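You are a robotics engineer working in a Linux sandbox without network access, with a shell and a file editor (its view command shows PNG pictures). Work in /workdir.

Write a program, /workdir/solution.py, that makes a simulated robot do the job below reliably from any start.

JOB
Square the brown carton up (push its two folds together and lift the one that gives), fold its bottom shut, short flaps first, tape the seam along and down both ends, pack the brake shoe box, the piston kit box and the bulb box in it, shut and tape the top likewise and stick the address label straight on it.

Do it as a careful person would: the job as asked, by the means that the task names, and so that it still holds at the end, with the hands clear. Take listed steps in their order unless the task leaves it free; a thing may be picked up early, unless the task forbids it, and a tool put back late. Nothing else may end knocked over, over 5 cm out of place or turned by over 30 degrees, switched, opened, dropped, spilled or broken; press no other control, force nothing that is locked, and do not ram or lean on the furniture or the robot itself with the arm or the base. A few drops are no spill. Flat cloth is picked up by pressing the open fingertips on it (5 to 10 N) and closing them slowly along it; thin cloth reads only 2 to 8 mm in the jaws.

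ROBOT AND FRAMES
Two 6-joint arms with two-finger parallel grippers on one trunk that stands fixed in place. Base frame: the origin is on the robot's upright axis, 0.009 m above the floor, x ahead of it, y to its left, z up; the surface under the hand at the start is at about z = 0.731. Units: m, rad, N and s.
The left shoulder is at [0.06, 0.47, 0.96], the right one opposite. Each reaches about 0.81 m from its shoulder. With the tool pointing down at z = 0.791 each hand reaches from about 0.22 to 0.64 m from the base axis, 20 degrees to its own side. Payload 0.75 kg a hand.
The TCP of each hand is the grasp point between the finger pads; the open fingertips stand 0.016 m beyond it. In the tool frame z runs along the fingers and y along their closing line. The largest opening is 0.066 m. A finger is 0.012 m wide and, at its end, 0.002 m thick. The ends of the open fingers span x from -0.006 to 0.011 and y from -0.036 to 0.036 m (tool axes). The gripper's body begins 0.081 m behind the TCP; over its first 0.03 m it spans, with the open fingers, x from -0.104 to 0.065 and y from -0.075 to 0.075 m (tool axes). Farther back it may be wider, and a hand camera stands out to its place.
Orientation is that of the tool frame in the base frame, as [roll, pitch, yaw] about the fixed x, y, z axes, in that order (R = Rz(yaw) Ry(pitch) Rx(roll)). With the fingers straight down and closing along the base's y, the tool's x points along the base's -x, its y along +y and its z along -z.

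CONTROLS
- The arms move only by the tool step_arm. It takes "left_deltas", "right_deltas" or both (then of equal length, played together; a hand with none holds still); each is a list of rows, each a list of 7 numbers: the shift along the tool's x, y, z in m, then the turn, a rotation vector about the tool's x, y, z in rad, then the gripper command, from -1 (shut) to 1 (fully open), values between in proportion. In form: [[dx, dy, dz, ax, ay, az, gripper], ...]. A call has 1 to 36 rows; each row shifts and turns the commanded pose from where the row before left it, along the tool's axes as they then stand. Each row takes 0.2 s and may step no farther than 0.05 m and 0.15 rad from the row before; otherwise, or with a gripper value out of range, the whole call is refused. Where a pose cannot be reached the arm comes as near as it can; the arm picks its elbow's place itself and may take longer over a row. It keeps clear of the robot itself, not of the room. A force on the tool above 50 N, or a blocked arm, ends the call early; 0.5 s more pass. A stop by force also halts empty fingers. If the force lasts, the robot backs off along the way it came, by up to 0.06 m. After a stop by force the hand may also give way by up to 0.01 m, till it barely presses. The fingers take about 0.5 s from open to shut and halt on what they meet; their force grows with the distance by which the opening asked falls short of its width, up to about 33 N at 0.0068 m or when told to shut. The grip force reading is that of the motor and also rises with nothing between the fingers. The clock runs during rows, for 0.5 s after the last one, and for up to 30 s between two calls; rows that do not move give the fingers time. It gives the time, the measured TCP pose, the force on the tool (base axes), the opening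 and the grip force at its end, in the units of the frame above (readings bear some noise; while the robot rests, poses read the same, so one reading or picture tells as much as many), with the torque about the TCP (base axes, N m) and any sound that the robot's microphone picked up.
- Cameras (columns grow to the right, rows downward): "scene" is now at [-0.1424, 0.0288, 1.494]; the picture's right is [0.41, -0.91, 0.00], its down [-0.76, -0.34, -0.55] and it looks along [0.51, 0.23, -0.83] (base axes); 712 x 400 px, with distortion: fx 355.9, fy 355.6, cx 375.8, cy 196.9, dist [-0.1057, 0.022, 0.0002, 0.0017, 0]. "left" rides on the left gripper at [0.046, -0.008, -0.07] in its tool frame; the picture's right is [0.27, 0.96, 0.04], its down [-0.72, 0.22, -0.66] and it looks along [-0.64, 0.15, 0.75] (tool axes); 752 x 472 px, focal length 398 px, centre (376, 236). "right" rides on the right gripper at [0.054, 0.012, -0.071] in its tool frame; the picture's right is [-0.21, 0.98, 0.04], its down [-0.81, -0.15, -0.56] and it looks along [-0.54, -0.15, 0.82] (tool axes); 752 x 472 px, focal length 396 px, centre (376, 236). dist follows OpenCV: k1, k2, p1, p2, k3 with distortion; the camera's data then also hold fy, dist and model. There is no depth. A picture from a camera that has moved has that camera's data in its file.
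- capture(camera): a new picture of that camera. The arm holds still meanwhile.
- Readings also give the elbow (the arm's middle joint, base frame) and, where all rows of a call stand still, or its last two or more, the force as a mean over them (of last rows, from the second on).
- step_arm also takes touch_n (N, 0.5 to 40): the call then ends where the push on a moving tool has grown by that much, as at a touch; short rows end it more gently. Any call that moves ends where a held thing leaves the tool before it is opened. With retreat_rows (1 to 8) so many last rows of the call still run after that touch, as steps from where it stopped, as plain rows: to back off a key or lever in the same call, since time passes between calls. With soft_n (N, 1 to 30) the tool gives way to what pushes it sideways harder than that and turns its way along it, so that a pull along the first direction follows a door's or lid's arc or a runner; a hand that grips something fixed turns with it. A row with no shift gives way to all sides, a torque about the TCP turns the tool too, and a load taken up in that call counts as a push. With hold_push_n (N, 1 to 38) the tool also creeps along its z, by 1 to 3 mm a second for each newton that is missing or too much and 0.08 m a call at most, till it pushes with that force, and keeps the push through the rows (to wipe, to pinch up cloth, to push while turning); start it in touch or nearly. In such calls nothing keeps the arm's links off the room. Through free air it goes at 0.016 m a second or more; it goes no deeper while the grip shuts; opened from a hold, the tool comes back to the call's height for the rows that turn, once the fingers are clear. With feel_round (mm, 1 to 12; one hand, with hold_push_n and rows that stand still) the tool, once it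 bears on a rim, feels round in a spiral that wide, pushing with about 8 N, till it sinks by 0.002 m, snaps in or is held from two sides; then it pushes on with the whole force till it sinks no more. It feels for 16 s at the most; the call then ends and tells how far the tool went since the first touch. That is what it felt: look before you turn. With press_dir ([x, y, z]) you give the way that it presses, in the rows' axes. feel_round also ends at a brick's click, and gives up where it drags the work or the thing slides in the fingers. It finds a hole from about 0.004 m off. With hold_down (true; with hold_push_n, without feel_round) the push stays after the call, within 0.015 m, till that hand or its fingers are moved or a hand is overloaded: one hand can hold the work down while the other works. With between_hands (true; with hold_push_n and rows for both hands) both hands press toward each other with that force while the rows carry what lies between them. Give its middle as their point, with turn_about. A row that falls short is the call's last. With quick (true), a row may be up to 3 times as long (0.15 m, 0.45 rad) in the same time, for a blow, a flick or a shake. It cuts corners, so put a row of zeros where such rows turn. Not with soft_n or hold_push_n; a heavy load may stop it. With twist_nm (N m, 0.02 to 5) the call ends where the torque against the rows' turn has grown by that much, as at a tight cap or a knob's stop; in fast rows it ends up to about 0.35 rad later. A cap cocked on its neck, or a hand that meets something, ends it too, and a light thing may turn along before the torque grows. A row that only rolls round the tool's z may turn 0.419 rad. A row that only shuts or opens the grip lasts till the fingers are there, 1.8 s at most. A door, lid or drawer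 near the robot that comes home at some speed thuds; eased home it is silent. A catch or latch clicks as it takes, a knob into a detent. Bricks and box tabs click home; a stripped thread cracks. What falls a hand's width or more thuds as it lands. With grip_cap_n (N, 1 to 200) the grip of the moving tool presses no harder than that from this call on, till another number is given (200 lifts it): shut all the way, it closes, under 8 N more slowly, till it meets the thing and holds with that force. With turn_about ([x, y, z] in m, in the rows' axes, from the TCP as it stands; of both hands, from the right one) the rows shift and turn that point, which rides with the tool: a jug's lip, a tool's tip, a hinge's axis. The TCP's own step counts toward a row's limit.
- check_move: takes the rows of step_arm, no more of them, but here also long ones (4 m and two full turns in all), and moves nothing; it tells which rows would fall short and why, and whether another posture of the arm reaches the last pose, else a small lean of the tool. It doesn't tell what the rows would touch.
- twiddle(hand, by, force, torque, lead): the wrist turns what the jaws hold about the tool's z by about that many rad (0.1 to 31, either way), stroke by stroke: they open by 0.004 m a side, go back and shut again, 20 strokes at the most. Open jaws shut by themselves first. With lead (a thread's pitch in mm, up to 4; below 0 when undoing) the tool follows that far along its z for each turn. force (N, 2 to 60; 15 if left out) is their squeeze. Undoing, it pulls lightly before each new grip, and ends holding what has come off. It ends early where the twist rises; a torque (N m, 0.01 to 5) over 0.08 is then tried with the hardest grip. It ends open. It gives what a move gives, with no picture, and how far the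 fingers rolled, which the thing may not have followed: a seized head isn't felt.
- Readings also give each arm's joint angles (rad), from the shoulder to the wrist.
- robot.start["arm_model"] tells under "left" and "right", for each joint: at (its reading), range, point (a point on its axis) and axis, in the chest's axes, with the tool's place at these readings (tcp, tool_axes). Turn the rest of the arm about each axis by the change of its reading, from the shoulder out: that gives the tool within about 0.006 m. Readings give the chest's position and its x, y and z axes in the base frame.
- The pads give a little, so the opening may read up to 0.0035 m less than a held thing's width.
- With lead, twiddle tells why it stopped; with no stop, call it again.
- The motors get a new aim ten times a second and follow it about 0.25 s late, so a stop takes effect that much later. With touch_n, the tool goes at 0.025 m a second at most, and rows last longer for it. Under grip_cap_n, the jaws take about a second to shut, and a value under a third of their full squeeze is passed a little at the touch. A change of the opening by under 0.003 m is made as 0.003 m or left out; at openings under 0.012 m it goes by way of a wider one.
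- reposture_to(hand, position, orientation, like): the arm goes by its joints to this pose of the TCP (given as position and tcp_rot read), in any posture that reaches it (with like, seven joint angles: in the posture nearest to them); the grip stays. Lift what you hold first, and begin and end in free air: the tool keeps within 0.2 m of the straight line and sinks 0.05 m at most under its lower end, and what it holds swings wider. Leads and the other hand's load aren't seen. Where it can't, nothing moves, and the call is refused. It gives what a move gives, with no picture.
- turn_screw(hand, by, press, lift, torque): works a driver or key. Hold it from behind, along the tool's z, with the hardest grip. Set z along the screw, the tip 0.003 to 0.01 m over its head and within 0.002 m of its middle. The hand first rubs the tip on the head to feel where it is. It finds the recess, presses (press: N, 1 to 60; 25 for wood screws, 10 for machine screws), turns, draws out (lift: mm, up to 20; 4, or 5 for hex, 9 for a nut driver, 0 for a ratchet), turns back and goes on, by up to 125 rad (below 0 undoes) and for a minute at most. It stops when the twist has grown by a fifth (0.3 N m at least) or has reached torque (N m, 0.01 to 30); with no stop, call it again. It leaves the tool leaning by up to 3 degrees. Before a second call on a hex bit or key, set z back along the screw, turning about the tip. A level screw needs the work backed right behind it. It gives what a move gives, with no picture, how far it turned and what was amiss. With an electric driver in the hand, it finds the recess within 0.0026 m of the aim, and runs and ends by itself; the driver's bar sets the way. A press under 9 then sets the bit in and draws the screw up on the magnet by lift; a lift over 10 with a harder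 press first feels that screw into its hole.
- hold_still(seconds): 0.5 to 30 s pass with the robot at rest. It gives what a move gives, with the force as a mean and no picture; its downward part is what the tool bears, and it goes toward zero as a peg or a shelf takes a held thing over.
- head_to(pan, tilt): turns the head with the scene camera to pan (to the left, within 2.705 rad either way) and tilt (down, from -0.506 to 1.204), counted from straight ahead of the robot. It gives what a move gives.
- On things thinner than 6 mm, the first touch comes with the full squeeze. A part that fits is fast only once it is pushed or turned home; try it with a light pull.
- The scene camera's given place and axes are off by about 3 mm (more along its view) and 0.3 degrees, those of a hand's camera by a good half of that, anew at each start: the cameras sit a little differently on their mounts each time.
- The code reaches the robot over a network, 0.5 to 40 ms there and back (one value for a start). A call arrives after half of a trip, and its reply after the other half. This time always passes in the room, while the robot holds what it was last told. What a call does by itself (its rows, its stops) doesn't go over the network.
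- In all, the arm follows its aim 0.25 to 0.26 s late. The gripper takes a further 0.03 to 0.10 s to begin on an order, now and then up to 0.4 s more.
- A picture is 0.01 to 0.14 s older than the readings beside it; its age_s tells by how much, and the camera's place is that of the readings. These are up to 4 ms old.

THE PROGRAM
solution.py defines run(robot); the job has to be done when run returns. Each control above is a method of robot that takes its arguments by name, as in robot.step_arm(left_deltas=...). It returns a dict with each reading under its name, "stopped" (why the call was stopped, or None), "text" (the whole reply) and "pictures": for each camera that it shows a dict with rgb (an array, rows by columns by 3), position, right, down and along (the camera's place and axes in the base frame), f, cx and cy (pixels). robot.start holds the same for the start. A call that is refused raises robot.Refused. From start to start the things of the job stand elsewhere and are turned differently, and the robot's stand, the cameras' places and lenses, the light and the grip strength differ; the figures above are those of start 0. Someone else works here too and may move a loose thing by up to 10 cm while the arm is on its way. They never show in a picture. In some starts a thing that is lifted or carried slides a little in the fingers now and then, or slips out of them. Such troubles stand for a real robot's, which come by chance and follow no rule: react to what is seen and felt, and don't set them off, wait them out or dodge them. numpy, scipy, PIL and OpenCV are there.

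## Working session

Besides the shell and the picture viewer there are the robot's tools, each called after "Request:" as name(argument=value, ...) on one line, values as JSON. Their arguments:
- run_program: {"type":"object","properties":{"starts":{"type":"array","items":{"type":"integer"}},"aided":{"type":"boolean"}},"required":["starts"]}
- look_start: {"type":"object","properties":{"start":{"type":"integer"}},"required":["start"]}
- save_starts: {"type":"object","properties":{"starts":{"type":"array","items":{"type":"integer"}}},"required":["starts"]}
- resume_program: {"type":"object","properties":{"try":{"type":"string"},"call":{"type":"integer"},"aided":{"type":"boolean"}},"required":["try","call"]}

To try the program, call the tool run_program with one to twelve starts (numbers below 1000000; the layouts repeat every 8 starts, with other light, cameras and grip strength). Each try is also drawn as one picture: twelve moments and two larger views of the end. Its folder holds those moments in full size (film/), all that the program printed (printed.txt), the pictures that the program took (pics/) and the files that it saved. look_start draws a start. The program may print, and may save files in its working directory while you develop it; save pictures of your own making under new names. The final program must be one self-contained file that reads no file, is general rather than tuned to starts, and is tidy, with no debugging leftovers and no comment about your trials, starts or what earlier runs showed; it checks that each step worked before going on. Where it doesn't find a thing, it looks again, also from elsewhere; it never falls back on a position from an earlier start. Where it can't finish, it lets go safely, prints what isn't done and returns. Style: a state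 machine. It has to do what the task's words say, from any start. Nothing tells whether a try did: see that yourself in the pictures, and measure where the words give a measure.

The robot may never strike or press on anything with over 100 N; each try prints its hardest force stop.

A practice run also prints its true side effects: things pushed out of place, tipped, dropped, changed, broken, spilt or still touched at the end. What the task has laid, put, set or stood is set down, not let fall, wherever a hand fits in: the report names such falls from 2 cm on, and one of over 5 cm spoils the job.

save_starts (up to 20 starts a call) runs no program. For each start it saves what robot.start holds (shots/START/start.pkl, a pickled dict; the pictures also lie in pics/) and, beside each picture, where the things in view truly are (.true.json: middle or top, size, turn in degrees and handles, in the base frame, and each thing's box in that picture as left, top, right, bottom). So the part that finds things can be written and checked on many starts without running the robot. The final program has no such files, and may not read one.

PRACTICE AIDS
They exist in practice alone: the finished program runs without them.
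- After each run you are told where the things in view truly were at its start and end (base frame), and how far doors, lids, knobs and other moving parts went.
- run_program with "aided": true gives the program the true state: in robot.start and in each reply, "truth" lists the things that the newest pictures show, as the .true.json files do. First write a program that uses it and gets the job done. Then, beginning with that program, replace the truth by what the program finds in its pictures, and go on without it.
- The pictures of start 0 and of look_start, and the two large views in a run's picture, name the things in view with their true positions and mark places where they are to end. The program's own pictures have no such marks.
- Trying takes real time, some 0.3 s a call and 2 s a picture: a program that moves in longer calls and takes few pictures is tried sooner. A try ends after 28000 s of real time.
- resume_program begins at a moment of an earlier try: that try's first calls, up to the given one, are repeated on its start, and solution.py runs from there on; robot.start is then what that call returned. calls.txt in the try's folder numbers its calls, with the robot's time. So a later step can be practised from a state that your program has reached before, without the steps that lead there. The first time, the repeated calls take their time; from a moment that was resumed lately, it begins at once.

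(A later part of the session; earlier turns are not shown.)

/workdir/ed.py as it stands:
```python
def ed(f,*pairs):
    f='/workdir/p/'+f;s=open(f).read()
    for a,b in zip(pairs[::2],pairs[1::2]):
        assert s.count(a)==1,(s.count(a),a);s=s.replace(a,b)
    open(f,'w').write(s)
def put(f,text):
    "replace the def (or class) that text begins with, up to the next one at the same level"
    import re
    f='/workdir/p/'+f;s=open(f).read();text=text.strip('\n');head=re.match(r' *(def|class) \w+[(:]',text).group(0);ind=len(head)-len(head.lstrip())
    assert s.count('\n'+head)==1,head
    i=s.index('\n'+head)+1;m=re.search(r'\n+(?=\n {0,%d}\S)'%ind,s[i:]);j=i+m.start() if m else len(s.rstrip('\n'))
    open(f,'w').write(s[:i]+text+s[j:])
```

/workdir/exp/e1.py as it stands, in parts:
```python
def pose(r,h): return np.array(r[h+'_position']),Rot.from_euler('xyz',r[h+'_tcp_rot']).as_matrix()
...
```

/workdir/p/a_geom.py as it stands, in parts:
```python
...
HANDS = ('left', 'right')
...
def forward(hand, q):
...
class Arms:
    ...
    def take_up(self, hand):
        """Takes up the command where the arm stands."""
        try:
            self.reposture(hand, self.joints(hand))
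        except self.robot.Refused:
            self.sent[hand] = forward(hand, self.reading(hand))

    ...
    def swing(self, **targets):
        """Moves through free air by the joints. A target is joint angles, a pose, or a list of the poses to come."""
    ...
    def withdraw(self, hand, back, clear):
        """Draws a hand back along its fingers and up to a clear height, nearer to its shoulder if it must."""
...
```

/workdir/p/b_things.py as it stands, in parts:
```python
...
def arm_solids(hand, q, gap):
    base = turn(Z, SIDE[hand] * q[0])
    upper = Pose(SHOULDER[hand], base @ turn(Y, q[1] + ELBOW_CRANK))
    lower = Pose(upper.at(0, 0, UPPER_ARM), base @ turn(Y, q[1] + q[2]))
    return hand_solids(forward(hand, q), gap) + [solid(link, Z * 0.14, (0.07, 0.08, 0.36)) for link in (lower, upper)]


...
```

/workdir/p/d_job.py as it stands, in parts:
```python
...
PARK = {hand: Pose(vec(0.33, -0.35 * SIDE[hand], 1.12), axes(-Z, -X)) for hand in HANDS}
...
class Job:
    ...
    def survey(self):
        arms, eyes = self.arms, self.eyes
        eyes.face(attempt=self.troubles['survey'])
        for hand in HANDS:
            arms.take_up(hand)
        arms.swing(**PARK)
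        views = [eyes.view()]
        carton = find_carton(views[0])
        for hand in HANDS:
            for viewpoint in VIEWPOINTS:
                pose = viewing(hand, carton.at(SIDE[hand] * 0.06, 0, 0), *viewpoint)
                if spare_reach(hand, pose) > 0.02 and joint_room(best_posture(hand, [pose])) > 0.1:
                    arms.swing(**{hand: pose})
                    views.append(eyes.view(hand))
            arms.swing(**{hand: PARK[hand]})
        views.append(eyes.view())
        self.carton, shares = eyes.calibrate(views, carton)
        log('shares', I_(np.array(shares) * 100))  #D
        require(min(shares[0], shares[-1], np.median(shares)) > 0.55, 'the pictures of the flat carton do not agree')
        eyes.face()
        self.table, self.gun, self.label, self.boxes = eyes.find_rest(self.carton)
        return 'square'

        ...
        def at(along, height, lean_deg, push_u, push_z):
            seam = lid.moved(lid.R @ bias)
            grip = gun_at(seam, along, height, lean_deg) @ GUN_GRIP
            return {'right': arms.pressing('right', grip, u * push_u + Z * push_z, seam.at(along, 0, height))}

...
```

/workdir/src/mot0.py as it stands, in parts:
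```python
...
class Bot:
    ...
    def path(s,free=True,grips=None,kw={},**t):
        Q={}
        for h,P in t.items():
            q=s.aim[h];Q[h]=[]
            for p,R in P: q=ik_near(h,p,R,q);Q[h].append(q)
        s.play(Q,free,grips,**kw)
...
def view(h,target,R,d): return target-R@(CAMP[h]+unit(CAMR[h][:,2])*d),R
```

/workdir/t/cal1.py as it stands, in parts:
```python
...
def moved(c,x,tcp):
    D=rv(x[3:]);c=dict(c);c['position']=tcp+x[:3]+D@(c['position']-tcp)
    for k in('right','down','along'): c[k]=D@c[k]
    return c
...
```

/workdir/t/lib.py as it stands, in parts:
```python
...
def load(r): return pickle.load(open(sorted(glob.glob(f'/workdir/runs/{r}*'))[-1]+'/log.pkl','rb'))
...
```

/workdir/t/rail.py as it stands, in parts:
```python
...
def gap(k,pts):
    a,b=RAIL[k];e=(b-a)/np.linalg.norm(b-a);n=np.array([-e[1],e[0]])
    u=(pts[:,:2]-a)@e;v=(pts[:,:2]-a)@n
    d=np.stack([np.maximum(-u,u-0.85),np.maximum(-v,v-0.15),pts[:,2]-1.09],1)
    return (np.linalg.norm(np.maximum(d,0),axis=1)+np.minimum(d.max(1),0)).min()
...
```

```bash
cd /workdir && sed -n 660,1100p p/d_job.py | cut -c1-170 | grep -v '#D$'
```

```text
        for posture in WRIST_FLIP:  # the gun hangs plumb all along this way, so it stays as it is in the jaws
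            arms.swing(right=posture)
        return 'tape'

    def tape(self):
        """Rolls up the right end, along the seam and down the left end, and tips the gun onto its blade to cut."""
        arms, lid = self.arms, self.look().lid()
        u, w = lid.R[:, 0], lid.R[:, 1]
        end, top = LENGTH / 2 + CARD + ROLLER_RADIUS, ROLLER_RADIUS
        bias, now = np.zeros(3), [end + 0.03, 0.03, -30, 0, 0]

        def at(along, height, lean_deg, push_u, push_z):
            seam = lid.moved(lid.R @ bias)
            grip = gun_at(seam, along, height, lean_deg) @ GUN_GRIP
            return {'right': arms.pressing('right', grip, u * push_u + Z * push_z, seam.at(along, 0, height))}

        def roller():
            return self.held_gun().at(*GUN_ROLLER)

        def roll(*key, step=0.005, rest=1, feel=None):
            count = 1 + int(max(norm(np.subtract(key, now)[:2]) / step, abs(key[2] - now[2]) / 3))
            arms.sweep(lambda s: at(*mix(now, key, s)), count, rest)
            now[:] = key
            TAPE.append(f"{I_([key[0]*1000, key[1]*1000])}>{I_(roller() * 1000 - vec(key[0], 0, key[1]) * 1000)}{'!' * (arms.width('right') > 0.02)}{''.join(w[0] for w in
            require(arms.width('right') < 0.024 and abs(roller()[0] - key[0] - bias[0]) < 0.02, 'the roller has caught on the carton')
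            if feel is not None:
                bias[feel] = np.clip((roller() - vec(key[0], 0, key[1]))[feel], -0.013, 0.013)

        def first_lean(height):
            """As steep as leaves the tape roll clear of the table."""
            return np.interp(lid.p[2] + height - self.table.p[2], [0.058, 0.125], [-57, -87])

        def steer():
            """Pressed down, the gun settles toward the near side in the jaws; the hand allows for as much of that as the seam permits."""
            aside = roller_aside(self.eyes.view('left'), lid.at(now[0], bias[1], now[1]), w)
            if aside is not None:
                bias[1] = np.clip(ROLLER_DRIFT, -0.007 - aside, 0.01 - aside)
            return aside

        def hang(per_opening):
            """How far the roller has sunk because a weak grip has been pried open."""
            return np.clip(per_opening * (arms.width('right') - width - 0.0003), 0, 0.025)

        def press_left_end(height):
            height += hang(14)
            roll(-end, height, steepest_lean(arms, lid, height), 5.5, 0, rest=3, feel=0)

        arms.swing(right=[gun_at(lid, *key) @ GUN_GRIP for key in (now[:3], (end, -0.04, -70), (0, 0, 10), (-end, -0.04, 60))])
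        askew = steer()
        require(askew is not None and abs(askew) < 0.027, 'the tape gun does not hang straight in the jaws')
        roll(end + 0.02, -0.045, first_lean(-0.045), 0, 0, step=0.015)
        width = arms.width('right')
        for height in (-0.047, -0.044, -0.026, -0.012, -0.003):
            sunk = hang(20)
            roll(end - sunk / 10, height + sunk, first_lean(height) - deg(sunk / 0.2), -5, 0, rest=3, feel=0)
            bias[1] += (ROLLER_DRIFT - bias[1]) / 3.5
        roll(end + 0.004, top + 0.02, -45, 0, 0)
        bias[0] = min(bias[0], 0) / 2
        for along, over in ((0.101, 0.02), (0.086, 0.008)):
            roll(along + 0.002, top + over, 5, 0, 0)
            steer()
            roll(along, top, 5, 0, -6, rest=3, feel=2)
        for along in (0.07, 0.05):
            steer()
            roll(along, top, 5, 0, -8, feel=2)
        askew = steer() or 0
        arms.line(0.01, left=arms.pose('left').moved(Z * 0.04 - u * 0.01))
        arms.swing(left=steady(lid, 0.03))
        arms.line(0.005, left=arms.pressing('left', steady(lid, 0), -Z * 16))
        for along in (0, -0.06, -0.095):
            roll(along, top, 8, 0, -9, feel=2)
        roll(now[0] - roller()[0] - 0.103, top, 8, 0, -9, rest=2)
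        roll(min(-0.108, roller()[0]), top + 0.002, 20, 0, 0)
        bias[:] = 0.003 - 0.5 * bias[2], ROLLER_DRIFT - askew / 2, 0.3 * bias[2]
        roll(-end - 0.017, top, 50, 0, -1)
        arms.line(0.005, left=arms.pressing('left', steady(lid, 0), -Z * 20))
        width, rips, unfelt = arms.width('right'), arms.sounds['rip'], bias[0]
        sinking = np.interp(arms.reply['right_gripper_force'], [22, 30], [0.007, 0])
        for first in sinking - vec(0.009, 0.016, 0.003):
            if arms.sounds['rip'] == rips:  # the tape is heard unrolling once it has taken round the corner
                bias[0] = unfelt
                roll(-end - 0.017, first + 0.002, steepest_lean(arms, lid, first) - 9, 0, 0)  # the arm only sinks from here on
                for height in (first, first - 0.002, sinking - 0.024):
                    press_left_end(height)
        for height in (-0.037, -0.05):
            press_left_end(height)
        roll(-end, now[1], 30, 3, 0, rest=3)
        self.taped = True
        return 'lift_gun'

    def lift_gun(self):
        """Takes the gun off the carton from wherever its roller is, and then the left hand."""
        arms, lid, gun = self.arms, self.carton.lid(), self.held_gun()
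        along, _, height = gun.at(*GUN_ROLLER)
        keys = [(along, height, deg(np.arcsin(gun.R[0, 0]))), (1.22 * along, height + 0.004, -200 * along),
                (1.35 * along, 0.06, -120 * along), (0.1, 0.1, 0)]
        for a, b in zip(keys, keys[1:]):
            arms.sweep(lambda s: {'right': gun_at(lid, *mix(a, b, s)) @ GUN_GRIP}, 12)
        arms.line(0.01, left=arms.pose('left').moved(Z * 0.05))
        return 'put_gun'

    def put_gun(self):
        """Between its two uses the gun lies a little aside if it is in the way; in the end it is back in its place."""
        arms, span = self.arms, np.vstack(self.gun_place.blocks())[:, 1]
        aside = np.clip(span.max() + 0.35, 0, max(0.04, span.min() + 0.49))
        self.gun = self.gun_place if self.upright else self.gun_place.varied(vec(0, -aside, 0, 0))
        arms.swing(left=PARK['left'])
        self.swing_gun(gun_raised(self.gun, 1, GUN_GRIP))
        arms.sweep(lambda s: {'right': gun_raised(self.gun, 1 - s, GUN_GRIP)}, 22, rest=2)
        arms.jaws('right', 0.034)
        arms.line(right=gun_grip(self.gun).back(0.2))
        arms.swing(right=PARK['right'])
        return 'check_gun'

    def check_gun(self):
        require(self.find_gun().near(self.gun, 0.028, 14), 'the tape gun does not lie in its place')
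        return 'check_tape' if self.taped else 'check_place'

    def fetch_gun(self):
        """After a slip the gun may lie out of place, or stand on edge and have to be laid on its side first."""
        arms, gun = self.arms, self.find_gun(self.gun.on_edge())
        if gun.R[2, 2] > 0.5:
            self.raise_gun(self.grasp_gun(gun))
            return 'put_gun'
        poses = max((gun_laying(gun, way) for way in (1, -1)),
                    key=lambda poses: min(0.2, joint_room(joint_path('right', best_posture('right', poses), poses))))
        arms.swing(right=poses)
        arms.line(0.01, right=poses[1])
        require(arms.jaws('right', 0) > 0.025, 'the jaws have missed the handle of the tape gun')
        for pose in poses[2:4]:
            arms.line(0.003, right=pose)
        arms.jaws('right', 0.054)
        arms.line(0.005, right=poses[4])
        arms.line(right=poses[0])
        arms.swing(right=PARK['right'])
        return 'check_gun'

    def check_tape(self):
        arms, lid = self.arms, self.look().lid()
        on_top = tape_runs(self.eyes.view(), lid.at(-0.102, 0, 0), lid.at(0.102, 0, 0), lid.R[:, 1])
        edges = {hand: lid.at(SIDE[hand] * (LENGTH / 2 + CARD), 0, 0) for hand in HANDS}
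        arms.swing(**{hand: viewing(hand, edges[hand] - Z * 0.03, aside_deg, 38, 0, 0.22) for hand, aside_deg in zip(HANDS, (0, 50))})
        on_ends = [tape_runs(self.eyes.view(hand), edge - Z * 0.01, edge - Z * 0.032, lid.R[:, 1]) for hand, edge in edges.items()]
        arms.swing(**PARK)
        require(on_top and all(on_ends), 'the tape does not run along the whole seam and down both ends')
        self.steps_done += 1
        return 'take_label' if self.upright else 'tip_over'

    def tip_over(self):
        self.carry(REST_PLACE, (75, 12, 12, 0.015), (-15, 12, 12, 0.03),
                   lambda carton: clamp(carton.at(0, -0.036, -0.026), heading(carton.R[:, 0]), 80, (12, 12), 0.01).items())
        return 'set_upright'

    def set_upright(self):
        def needs(carton):
            carton = replace(carton, R=carton.R * (1, -1, -1))
            return [('left', box_slot(carton, -1, self.boxes[0], height)) for height in (0.075, CROSSING)]

        self.carry(PACK_PLACE, (80, 12, 12, 0.036), (-10, 13, 13, 0.026), needs)
        self.carton = Carton(self.carton.p, self.carton.R * (1, -1, -1), vec(np.pi - self.carton.shape[0], 0, 0, 0, 0, np.pi / 2))
        self.upright = True
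        return 'pick_box'

    def pick_box(self):
        """Takes the nearest box; one that cannot be taken as it must be held in the carton is first brought closer."""
        arms, carton = self.arms, self.carton
        self.boxes = sorted((self.eyes.follow(box, masks=carton.solids()) for box in self.boxes), key=lambda box: box.p[0])
        box = self.boxes[0]
        margin, manner, packable = best_box_grip(box, self.blocks(but=box) + carton.blocks())
        self.box_tries[box.name] += 1
        require(self.box_tries[box.name] < 9, f'the {box.name} cannot be taken')
        if margin < -0.002:
            return 'free_box'
        grip = box_grip(box, *manner)
        arms.swing(left=[grip.back(0.1) @ nudge(vec(0, 0, 0, 0, rad(11), 0), -Z * HAND), grip])
        box = self.boxes[0] = self.eyes.confirm(box, 'left', 0.02)
        grip = box_grip(box, *manner)
        arms.line(0.012, left=grip.back(0.035), rest=3)
        require(abs((self.eyes.confirm(box, 'left', 0.02).p - box.p) @ box.R[:, 1]) < 0.007, f'the {box.name} has moved')
        arms.line(0.01, left=grip, rest=2)
        require(norm(arms.lag('left')) < 0.009, 'the fingers have come down on something')
        require(-0.009 < arms.jaws('left', 0, 4) - box.size[1] < (0.009 if packable else 0.013), f'the jaws have missed the {box.name}')
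        arms.jaws('left', 0, BOXES[box.name].squeeze)
        self.taken_at = grip
        if not packable:
            return 'fetch_box'
        arms.line(0.008, left=arms.goal('left').back(0.03).moved(Z * 0.04))
        return 'place_box'

    def free_box(self):
        """Pushes a box out along its length, since the jaws cannot get round it where it is."""
        arms, box = self.arms, self.boxes[0]
        blocks = self.blocks(but=box) + self.carton.blocks()

        def pushed(by):
            return box.varied(vec(*box.R[:, 0] * by, 0))

        goals = {by: min(self.slide_room(box, pushed(by)), best_box_grip(pushed(by), blocks)[0] + 0.004)
                 for by in (0.05, -0.05, 0.08, -0.08, 0.12, -0.12)}

        def merit(by, *manner):
            start, end = (behind_box(pushed(shift), np.sign(by), *manner) for shift in (0, by))
            return goals[by] + min(0.008, room('left', start, blocks + box.blocks()), room('left', end, blocks))

        by, *manner = max(product(goals, (0, 0.3, -0.3), (0, 20, -20, 40, -40), (75, 60, 45, 35)), key=lambda option: merit(*option))
        start = behind_box(self.inspect('left', box, 0.2), np.sign(by), *manner)
        arms.swing(left=start.back(0.09))
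        arms.line(0.01, left=start)
        require(norm(arms.lag('left')) < 0.009, 'the fingers have come down on something')
        arms.line(0.005, left=start.moved(box.R[:, 0] * (by + 0.01 * np.sign(by))))
        arms.line(0.01, left=arms.goal('left').back(0.09))
        arms.swing(left=PARK['left'])
        self.boxes[0] = self.eyes.follow(pushed(by), masks=self.carton.solids())
        require(not self.boxes[0].near(box, 0.015, 15), f'the {box.name} has not come free')
        return 'pick_box'

    def fetch_box(self):
        """Slides the held box to the nearest free spot at which it can be taken for packing."""
        arms, box = self.arms, self.boxes[0]
        blocks = self.blocks(but=box) + self.carton.blocks()

        def merit(goal):
            margin = min(0.01, self.slide_room(box, goal), room('left', box_grip(goal, 1, 0, *box.hold), blocks))
            return margin - 0.01 * norm(goal.p - box.p)

        goal = max((box.varied(vec(x, y, 0, 0)) for x in np.arange(-0.24, 0.01, 0.03) for y in np.arange(-0.06, 0.13, 0.03)), key=merit)
        arms.line(0.008, left=arms.goal('left').moved(goal.p - box.p + Z * 0.002))
        arms.jaws('left', WIDE)
        self.boxes[0], self.taken_at = goal, None
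        arms.line(0.01, left=arms.goal('left').back(0.09))
        arms.swing(left=PARK['left'])
        return 'pick_box'

    def place_box(self):
        arms, carton, box = self.arms, self.look(), self.boxes[0]
        slot = (0, -1, 1)[len(self.boxes) - 1]
        outside = box_slot(carton, slot, box, CROSSING).moved(carton.R @ vec(-0.22, 0.05, 0))

        def move(a, b, count, rest=1):
            arms.sweep(lambda s: {'left': box_slot(carton, slot, box, a + (b - a) * s)}, count, rest)

        def check(most_lag):
            require(abs(arms.width('left') - box.size[1]) < 0.009, f'the {box.name} has slipped')
            require(norm(arms.lag('left')) < most_lag, f'the {box.name} has caught on something')
            self.eyes.confirm(carton)

        arms.swing(left=outside)
        arms.line(left=box_slot(carton, slot, box, CROSSING))
        check(0.014)
        move(CROSSING, 0.04, 16)
        check(0.014)
        move(0.04, 0, 8, 3)
        check(0.022)
        arms.jaws('left', arms.width('left') + 0.009)
        self.taken_at = None
        move(0, CROSSING, 18)
        arms.line(left=outside)
        arms.swing(left=PARK['left'])
        return 'check_box'

    def check_box(self):
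        if shows_inside(self.eyes.view(), self.look(), self.boxes[0]):
            del self.boxes[0]
        if self.boxes:
            return 'pick_box'
        self.steps_done = 3
        return 'shift'

    def shift(self):
        """Brings the carton to where both hands can fold and tape it."""
        self.carry(WORK_PLACE if self.upright else STAND_PLACE, *SHIFTING, self.work_needs)
        return self.next_fold()

    def next_fold(self):
        if min(self.carton.flap_deg(LEFT), self.carton.flap_deg(RIGHT)) < 45:
            return 'fold_short' if self.upright else 'true_up'
        return 'fold_far' if self.carton.flap_deg(NEAR) < 30 else 'hold_flaps'

    def check_place(self):
        """After a trouble in folding or taping: the flaps have sprung back, and the carton may have been moved."""
        self.carton = self.carton.sprung_back()
        return self.next_fold() if self.look().near(self.set_at, 0.025, 12) else 'shift'

    def take_label(self):
        arms, carton = self.arms, self.look()
        self.label = self.eyes.follow(self.label, masks=carton.solids())
        near = self.inspect('left', NearLabel(self.label.p, self.label.R))
        self.label = label = Label(vec(*near.p[:2], (near.p[2] + self.label.p[2]) / 2), near.R)
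        free_end, (along, across, _) = label.at(0.014 - LABEL_LENGTH / 2, 0, 0), label.R.T
        grips = [fingertips(free_end, turn(Z, skew) @ axes(dipped(along, 18), across * way), 0.02, x=0)
                 for skew in rad([0, -12, -24]) for way in (1, -1)]
        grip = max(grips, key=lambda grip: min(0.01, *(room('left', grip.back(back), carton.blocks()) for back in (0, 0.06, 0.12))))
        arms.swing(left=[grip.back(0.06).moved(Z * 0.1), grip])
        arms.line(left=grip.back(0.04))
        arms.line(0.006, left=grip)
        arms.jaws('left', 0)
        self.taken_at = grip = replace(grip, gap=0)
        arms.line(0.006, left=grip.back(0.085).moved(Z * 0.025))
        arms.line(0.01, left=grip.back(0.135).moved(Z * 0.1))
        return 'lay_label'

    def lay_label(self):
        """Sets the drooping end on the lid, brings the pinched end down in an arc and pins the label to free the finger from its glue."""
        arms, field = self.arms, self.look().label_field()
        u, R = field.R[:, 0], field.R @ turn(Y, rad(4)) @ self.label.R.T @ self.taken_at.R

        def left(angle_deg, gap=0.0):
            return fingertips(field.at(LABEL_LENGTH / 2 - 0.1 * cos(rad(angle_deg)), 0, 0.005 + 0.1 * sin(rad(angle_deg))), R, gap, x=0)

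        arms.swing(left=left(35).moved(Z * 0.04))
        self.eyes.confirm(self.carton)
        arms.line(0.01, left=left(35).moved(Z * 0.01))
        require(label_hangs(self.eyes.view(), field), 'the label is not in the jaws')
        arms.sweep(lambda s: {'left': left(35 * (1 - s))}, 15)
        arms.swing(right=[on_label(field, 0.03, 0.1), on_label(field, -0.05)])
        arms.line(right=on_label(field, 0.03, 0.012))
        arms.line(0.005, right=arms.pressing('right', on_label(field, 0.03), -Z * 14), rest=2)
        arms.jaws('left', 0.008)
        arms.line(0.003, left=left(0, 0.008).moved(-u * 0.03 + Z * 0.004))
        arms.line(left=left(0, 0.008).moved(-u * 0.08 + Z * 0.08))
        arms.line(0.01, right=on_label(field, 0.03, 0.1))
        arms.swing(**PARK)
        return 'rub_label'

    def rub_label(self):
        arms, field = self.arms, self.look().label_field()
        arms.swing(right=[on_label(field, 0.03, 0.1), on_label(field, -0.05)])
        for along in np.linspace(0.047, -0.047, 6):
            arms.line(right=on_label(field, along, 0.014))
            arms.line(0.006, right=arms.pressing('right', on_label(field, along), -Z * 10), rest=2)
            arms.line(0.01, right=on_label(field, along, 0.016))
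        arms.line(right=on_label(field, -0.047, 0.1))
        arms.swing(**PARK)
        return 'check_label'

    def check_label(self):
        require(self.label_lies(0.04, 8), 'the label does not lie straight on the lid')
        return 'done'

    def find_label(self):
        """After a trouble in laying it: the label is still on its feeder, on the lid or on the fingers."""
        if refine(self.eyes.view(), self.label)[1] > 0.8:
            self.taken_at = None
            return 'take_label'
        return 'rub_label' if self.label_lies(0.06, 15) else 'lay_label'


def run(robot):
    Job(robot).run()
```

```bash
cd /workdir && cat p/z_dev.py | cut -c1-220; cat mk2; ls runs/177_start3049 runs/177_start3062
```

```text
import pickle, base64, traceback, time, zlib
np.set_printoptions(precision=4,suppress=True,linewidth=200)
DEVOFF={0:[[0.32,0,-0.45,-0.54,1.11,-2.83],[-1.31,-0.1,-0.1,3.11,0.6,-1.52]],3:[[0.56,-0.14,0.57,-0.97,-1.76,-2.38],[0.9,-0.33,0.94,-0.86,-3.14,3.08]]}
def log(*a):
    with open('log.txt','a') as f: print(*a,file=f)
I_=lambda v:','.join(str(int(round(x))) for x in v)
class Spy:
    def __init__(s,robot): s.r=robot;s.start=robot.start;s.Refused=robot.Refused;s.n=DEV['call'];s.shots=[];s.T={};s.seen={};s.moved=set();s.saves=[];s.trace=[];s.job=None;s.snd=[]
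    def __getattr__(s,name):
        def f(**k):
            r=getattr(s.r,name)(**k);s.n+=1
            if name=='capture':
                a=s.job.arms;p=dict(r['pictures'][k['camera']]);p['rgb']=cv2.imencode('.png',p['rgb'])[1].ravel()
                s.shots.append(dict(cam=k['camera'],tag=s.job.state,pic=p,off=dict(a.offset),seat=plain(a.seat),err=dict(s.job.eyes.mount_error),job=plain({k:v for k,v in s.job.__dict__.items() if k not in('arms','eyes')
                s.seen={t['name'].replace('brown carton ',''):t for t in r.get('truth') or []};s.T.update(s.seen)
            else:
                s.moved|={h for h in HANDS if h+'_deltas' in k}
                s.trace.append((s.n,s.job.state,{h:(s.job.arms.aim[h]-s.job.arms.offset[h],s.job.arms.command(h),s.job.arms.lead[h],0,h+'_deltas' in k) for h in HANDS},{k:v for k,v in r.items() if k not in('pictures','tr
                if r.get('stopped'): log('  STOP',s.n,r['stopped'])
                s.snd+=[l[7:] for l in r['text'].split('\n') if l.startswith('heard')]
                ex=[l for l in r['text'].split('\n') if not any(k in l for k in('time_s','_position','tcp_rot','_force','mean force','torque:','gripper_w','joint angles','elbow:','chest','head pan','joints allow','stops 
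                if ex and name!='check_move': log('  note',s.n,ex)
            return r
        return f
def note(tag='',cam='scene',*more):
    a=SPY.job.arms;T=SPY.seen if cam=='' else {}
    if cam and DEV['pics']: SPY.capture(camera=cam);SPY.shots[-1]['tag']=tag;T=SPY.seen
    log(' ',f'[{len(SPY.shots)-1}]' if cam is not None else '',tag,*[f"{h[0]}({I_(a.pose(h).p*1000)}) lag({I_(a.lag(h)*1000)}) F({I_(a.reply[h+'_force'])}) w{a.width(h)*1000:.0f}" for h in HANDS if h in SPY.moved],'|',
        *['sq%.0f'%(180-t['now'] if 'back' in n else t['now']) for n,t in T.items() if 'wall' in n][:1],*sorted(f"{''.join(w[0] for w in n.split()[1::-1])}{t['now']:.0f}" for n,t in T.items() if 'flap' in n and abs(t['no
        *[f"{n[:3]}({I_(vec(*T[n]['centre'])*1000)}){T[n].get('yaw',0):.0f}/{T[n].get('tilt','')}" for n in DEV['watch'] if n in T],*pivot(T),*SPY.snd,*more);SPY.moved=set();SPY.snd=[]
def pivot(T):
    a=SPY.job.arms;t=T.get('red tape gun')
    if t and a.load['right'][1]:
        h=(a.pose('right')@GUN_GRIP.inverse()).R.T@(vec(*t['centre'])-vec(*t['handles'][0]));yield 'droop%.0f'%deg(np.arctan2(-h[2],h[0]))
def seen(g,f,share,*more):
    SPY.shots[-1].update(guess=plain(g),found=plain(f),tag='look '+f.name)
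    note(f"look {f.name[:5]}({I_([*f.p*1000,deg(heading(f.R[:,0]))])}) by({I_([*(f.p-g.p)[:2]*1000,deg(wrap(heading(f.R[:,0])-heading(g.R[:,0])))])}) {I_(deg(np.ravel(f.shape)))} {share:.2f}",'',*more)
TAPE=[]
def gunrel(job):
    SPY.capture(camera='scene');SPY.shots.pop();T=SPY.seen;t=T.get('red tape gun');R=job.carton.lid().R
    if not t or 'brown carton' not in T: return ''
    c=vec(*T['brown carton']['centre']);g=job.arms.pose('right')@GUN_GRIP.inverse()
    return f"c{np.round((c-job.carton.p)@R*1000,1)} g{np.round((vec(*t['centre'])-c)@R*1000,1)} h{np.round((vec(*t['handles'][0])-c)@R*1000,1)} tq{job.arms.reply['right_wrist_torque']@R[:,1]:.2f}"
def trueroller(job):
    if 'roller' not in DEV['watch']: return ''
    SPY.capture(camera='scene');SPY.shots.pop();t=SPY.seen.get('red tape gun');L=job.carton.lid();C=SPY.T['brown carton']
    if not t: return '[?]'
    ends=[vec(*x['centre']) for n,x in SPY.seen.items() if n in [f"{e} {'top' if job.upright else 'bottom'} flap" for e in('left','right')]]
    if len(ends)==2: d=(ends[0]-ends[1])*(1,1,0);SPY.L=Pose((ends[0]+ends[1])/2+Z*.0055,turn(Z,heading(d*np.sign(d[0]))))
    L=getattr(SPY,'__dict__').get('L',L).inverse();c,h=(L.at(*p) for p in (t['centre'],t['handles'][0]));y=c[1]+(c-h)[1]*1.6;sw=deg((c-h)[1]/.088)
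    c,h=complex(*c[::2]),complex(*h[::2]);k=(c-h)/complex(.088,.017);r=c+k/abs(k)*complex(.141,-.05)
    return f"[{r.real*1e3:.0f},{y*1e3:.0f},{r.imag*1e3:.0f} s{sw:.0f} yaw{deg(np.arcsin(job.held_gun().R[0,2])):.0f} w{job.arms.width('right')*1e4:.0f} F{I_(job.arms.reply['right_force']@job.carton.lid().R)}]\n"
def inhand(job):
    if 'roller' not in DEV['watch']: return ''
    SPY.capture(camera='right');SPY.shots.pop();t=SPY.seen.get('red tape gun')
    if not t: SPY.capture(camera='scene');SPY.shots.pop();t=SPY.seen.get('red tape gun')
    if not t: return '[?]'
    L=job.arms.pose('right').inverse();c,h=(L.at(*p) for p in (t['centre'],t['handles'][0]));d=c-h;a=np.arctan2(d[2],d[0]);k=-complex(c[0],c[2])*np.exp(-1j*a)
    return f"c{I_(c*1000)} h{I_(h*1000)} droop{deg(a):.0f} tcp({k.real*1e3:.1f},{-k.imag*1e3:.1f}) w{job.arms.width('right')*1e3:.1f}"
def checkpoint(job):
    if TAPE: log('  roll',*TAPE);TAPE.clear()
    d={k:v for k,v in job.__dict__.items() if k not in('arms','eyes')}
    SPY.saves.append((job.state,SPY.n,pickle.dumps((plain(d),plain({k:v for k,v in job.arms.__dict__.items() if k not in('robot','reply')}),plain({k:v for k,v in job.eyes.__dict__.items() if k not in('robot','arms')}),SP
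    log(f"== {len(SPY.saves)-1} {job.state} call {SPY.n} t={job.arms.reply['time_s']:.0f}")
    if len(SPY.saves)>DEV['count'] or sum(job.troubles.values())>DEV['troubles'] or (len(SPY.saves)>1 and job.state==DEV['stop']): raise KeyboardInterrupt
def plain(v):
    if hasattr(v,'__dataclass_fields__'): return ('@',type(v).__name__,plain(v.__dict__))
    if isinstance(v,dict): return {k:plain(x) for k,x in v.items()}
    return [plain(x) for x in v] if isinstance(v,list) else v
def rich(v):
    if isinstance(v,tuple) and len(v)==3 and isinstance(v[0],str) and v[0]=='@': return globals()[v[1]](**rich(v[2]))
    if isinstance(v,dict): return {k:rich(x) for k,x in v.items()}
    return [rich(x) for x in v] if isinstance(v,list) else v
def run(robot):
    global SPY
    SPY=Spy(robot);job=SPY.job=Job(SPY)
    if DEV['saved']:
        a,b,c,SPY.T=pickle.loads(base64.b64decode(DEV['saved']));job.__dict__.update(rich(a));job.arms.__dict__.update(rich(b));job.eyes.__dict__.update(rich(c))
    if DEV['state']: job.state=DEV['state']
    job.troubles=Counter()
    job.box_tries=Counter(job.box_tries);job.arms.sounds=Counter(job.arms.sounds)
    try: job.run()
    except KeyboardInterrupt: pass
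    except Exception: log(traceback.format_exc()[-700:]);print('EXCEPTION')
    pickle.dump(SPY.shots,open('log.pkl','wb'));pickle.dump((SPY.saves,SPY.trace),open('saves.pkl','wb'))
#!/usr/bin/env python3
# mk2 [-r RUN -i SAVE] [-state S] [-stop S] [-n count] [-w watch,..] [-q] [-final]
import argparse,glob,pickle,base64,re
ap=argparse.ArgumentParser()
for o in('-r','-state','-stop'): ap.add_argument(o)
ap.add_argument('-i',type=int,default=-1);ap.add_argument('-n',type=int,default=999);ap.add_argument('-t',type=int,default=0);ap.add_argument('-w',default='brown carton');ap.add_argument('-q',action='store_true');ap.add_argument('-final',action='store_true')
a=ap.parse_args();F=sorted(glob.glob('/workdir/p/*.py'))
if a.final: s=''.join(l for f in F if 'dev' not in f for l in open(f) if not l.rstrip().endswith('#D')).rstrip()+'\n'
else:
    D=dict(troubles=a.t,call=0,saved=None,state=a.state,stop=a.stop,count=a.n,watch=a.w.split(','),pics=not a.q,reply=None)
    if a.r:
        run=sorted(glob.glob('/workdir/runs/'+a.r+'*'))[-1];st,n,blob,r=pickle.load(open(run+'/saves.pkl','rb'))[0][a.i]
        D.update(call=n,saved=base64.b64encode(blob).decode());pickle.dump(r,open('/tmp/reply.pkl','wb'));print('resume',run.split('/')[-1],'call',n,st)
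    s=''.join(open(f).read() for f in F)+f'DEV={D!r}\n'
open('/workdir/solution.py','w').write(s);compile(s,'solution.py','exec')
import dis,builtins,types,sys
m=types.ModuleType('chk');sys.modules['chk']=m;c=compile(s,'solution.py','exec');exec(c,m.__dict__)
def walk(c):
    for i in dis.get_instructions(c):
        if i.opname=='LOAD_GLOBAL' and i.argval not in m.__dict__ and not hasattr(builtins,i.argval) and i.argval!='SPY': print('UNDEFINED',i.argval,'in',c.co_name)
    for k in c.co_consts:
        if isinstance(k,types.CodeType): walk(k)
walk(c);print('built',len(s.split('\n')),'lines')
runs/177_start3049:
calls.txt
film
film.png
log.pkl
log.txt
pics
printed.txt
saves.pkl
solution.py

runs/177_start3062:
calls.txt
film
film.png
log.pkl
log.txt
pics
printed.txt
saves.pkl
solution.py
```

```bash
cd /workdir && cat > /tmp/e.py <<'E'
import sys;sys.path.insert(0,'t')
from h import *
from rail import gap
import re
best={}
for d in sorted(glob.glob('runs/1[4-7][0-9]_start*')):
    if not os.path.exists(d+'/saves.pkl'): continue
    try: sv,tr=pickle.load(open(d+'/saves.pkl','rb'))
    except Exception as e: continue
    n=int(d.split('start')[1]);k=n%8;prev=None
    for c,st,a,r in tr:
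        if 'left_joint angles' not in r: continue
        q=np.delete(r['left_joint angles'],2)
        for s in ((0.25,0.5,0.75,1) if prev is not None and np.abs(q-prev).max()>0.3 else (1,)):
            qq=q if prev is None else prev+(q-prev)*s
            P=forward('left',qq)
            if max(P.p[1],P.at(0,0,-0.2)[1])<0.28: continue
            g=gap(k,np.vstack(arm_solids('left',qq,0.066)[:-1]))
            key=st if c>12 else 'first'
            if g<best.get((key,k),(9,))[0]: best[key,k]=(round(g,3),d[5:],c,np.round(P.p,2))
        prev=q
for key,v in sorted(best.items(),key=lambda kv:kv[1][0])[:24]: print(key,v)
E
time python3 - < /tmp/e.py; python3 - <<'E'
import glob,json,pickle,os,numpy as np
for d in glob.glob('/workdir/shots/*'):
    s=pickle.load(open(d+'/start.pkl','rb'));n=int(os.path.basename(d))
    if s['left_position'][1]>0.43 or s['right_position'][1]<-0.3: print(n,n%8,s['left_position'],s['right_position'],np.round(np.degrees(s['left_joint angles'])))
E
```

```text
('first', 6) (np.float64(0.005), '177_start3062', 3, array([0.26, 0.65, 1.11]))
('first', 7) (np.float64(0.035), '154_start71', 4, array([0.34, 0.52, 1.14]))
('recover', 7) (np.float64(0.064), '154_start71', 400, array([0.57, 0.31, 1.03]))
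('pick_box', 1) (np.float64(0.073), '154_start73', 346, array([0.35, 0.47, 0.87]))
('fetch_box', 2) (np.float64(0.09), '144_start114', 349, array([0.6 , 0.34, 0.84]))
('recover', 5) (np.float64(0.094), '164_start85', 647, array([0.65, 0.4 , 1.05]))
('recover', 4) (np.float64(0.098), '166_start92', 361, array([0.64, 0.41, 1.02]))
('take_label', 5) (np.float64(0.103), '165_start85', 598, array([0.59, 0.33, 0.97]))
('recover', 6) (np.float64(0.106), '177_start3062', 99, array([0.62, 0.2 , 1.04]))
('recover', 0) (np.float64(0.109), '140_start104', 841, array([0.54, 0.38, 1.07]))
('shift', 7) (np.float64(0.114), '176_start3007', 386, array([0.49, 0.34, 1.07]))
('pick_box', 2) (np.float64(0.117), '144_start114', 340, array([0.63, 0.34, 0.83]))
('set_upright', 7) (np.float64(0.119), '176_start3007', 299, array([0.43, 0.35, 1.1 ]))
('tip_over', 7) (np.float64(0.12), '140_start103', 257, array([0.42, 0.36, 1.1 ]))
('square', 7) (np.float64(0.124), '140_start111', 67, array([0.48, 0.2 , 1.01]))
('stand', 7) (np.float64(0.126), '154_start71', 71, array([0.44, 0.35, 1.11]))
('first', 1) (np.float64(0.126), '154_start73', 3, array([0.33, 0.43, 1.01]))
('put_gun', 7) (np.float64(0.131), '176_start3007', 530, array([0.33, 0.35, 1.12]))
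('place_box', 7) (np.float64(0.132), '176_start3007', 347, array([0.33, 0.35, 1.12]))
('survey', 7) (np.float64(0.133), '176_start3007', 39, array([0.33, 0.35, 1.12]))
('pick_box', 7) (np.float64(0.133), '176_start3007', 363, array([0.46, 0.26, 1.02]))
('lay_label', 7) (np.float64(0.134), '176_start3007', 577, array([0.33, 0.35, 1.12]))
('rub_label', 7) (np.float64(0.134), '176_start3007', 599, array([0.33, 0.35, 1.12]))
('true_up', 7) (np.float64(0.135), '176_start3007', 102, array([0.33, 0.35, 1.12]))
4004 4 [0.2579, 0.6562, 1.1569] [0.3276, -0.1356, 1.0498] [-43. -13.   0.  86.   0. 109. -43.]
9 1 [0.3722, 0.4672, 1.0688] [0.2891, 0.0202, 0.9895] [ 1. -9.  0. 98. -0. 91.  1.]
3027 3 [0.4044, 0.4426, 0.976] [0.3541, -0.0279, 1.0375] [  5.   0.   0. 106.   0.  74.   4.]
142 6 [0.4196, 0.4812, 1.1106] [0.3217, -0.148, 1.0571] [ -2.   2.   0.  78.   1. 102. -42.]
148 4 [0.2582, 0.6566, 1.1741] [0.337, -0.1092, 1.0434] [-43. -12.   0.  81.   0. 112. -43.]
3057 1 [0.3642, 0.4487, 0.9841] [0.3522, -0.0324, 0.9563] [  4.  -8.   0. 114.  -0.  75.   4.]
146 2 [0.2266, 0.6756, 1.0422] [0.3412, -0.0936, 0.9939] [-51. -18.   0. 112.   0.  86. -51.]
3062 6 [0.2579, 0.6539, 1.1114] [0.3939, -0.2159, 0.9934] [-43. -15.   0.  96.   0. 100. -43.]
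real	0m9.466s
user	0m9.205s
sys	0m0.179s
```

```bash
cd /workdir && cat > /tmp/e.py <<'E'
from ed import *
ed('d_job.py','''        for hand in HANDS:
            arms.take_up(hand)
        arms.swing(**PARK)
        views = [eyes.view()]
''','''        for hand in HANDS:
            arms.take_up(hand)
        for hand, park in PARK.items():
            if abs(arms.pose(hand).p[1]) > abs(park.p[1]):  # from out at the side it comes in high, over what stands beside the table
                arms.withdraw(hand, 0, park.p[2] + 0.08)
                arms.swing(**{hand: park.moved(Z * 0.08)})
        arms.swing(**PARK)
        views = [eyes.view()]
''')
E
python3 - < /tmp/e.py && ./mk2 -q -t 0 -stop square
```

```text
built 2051 lines
```

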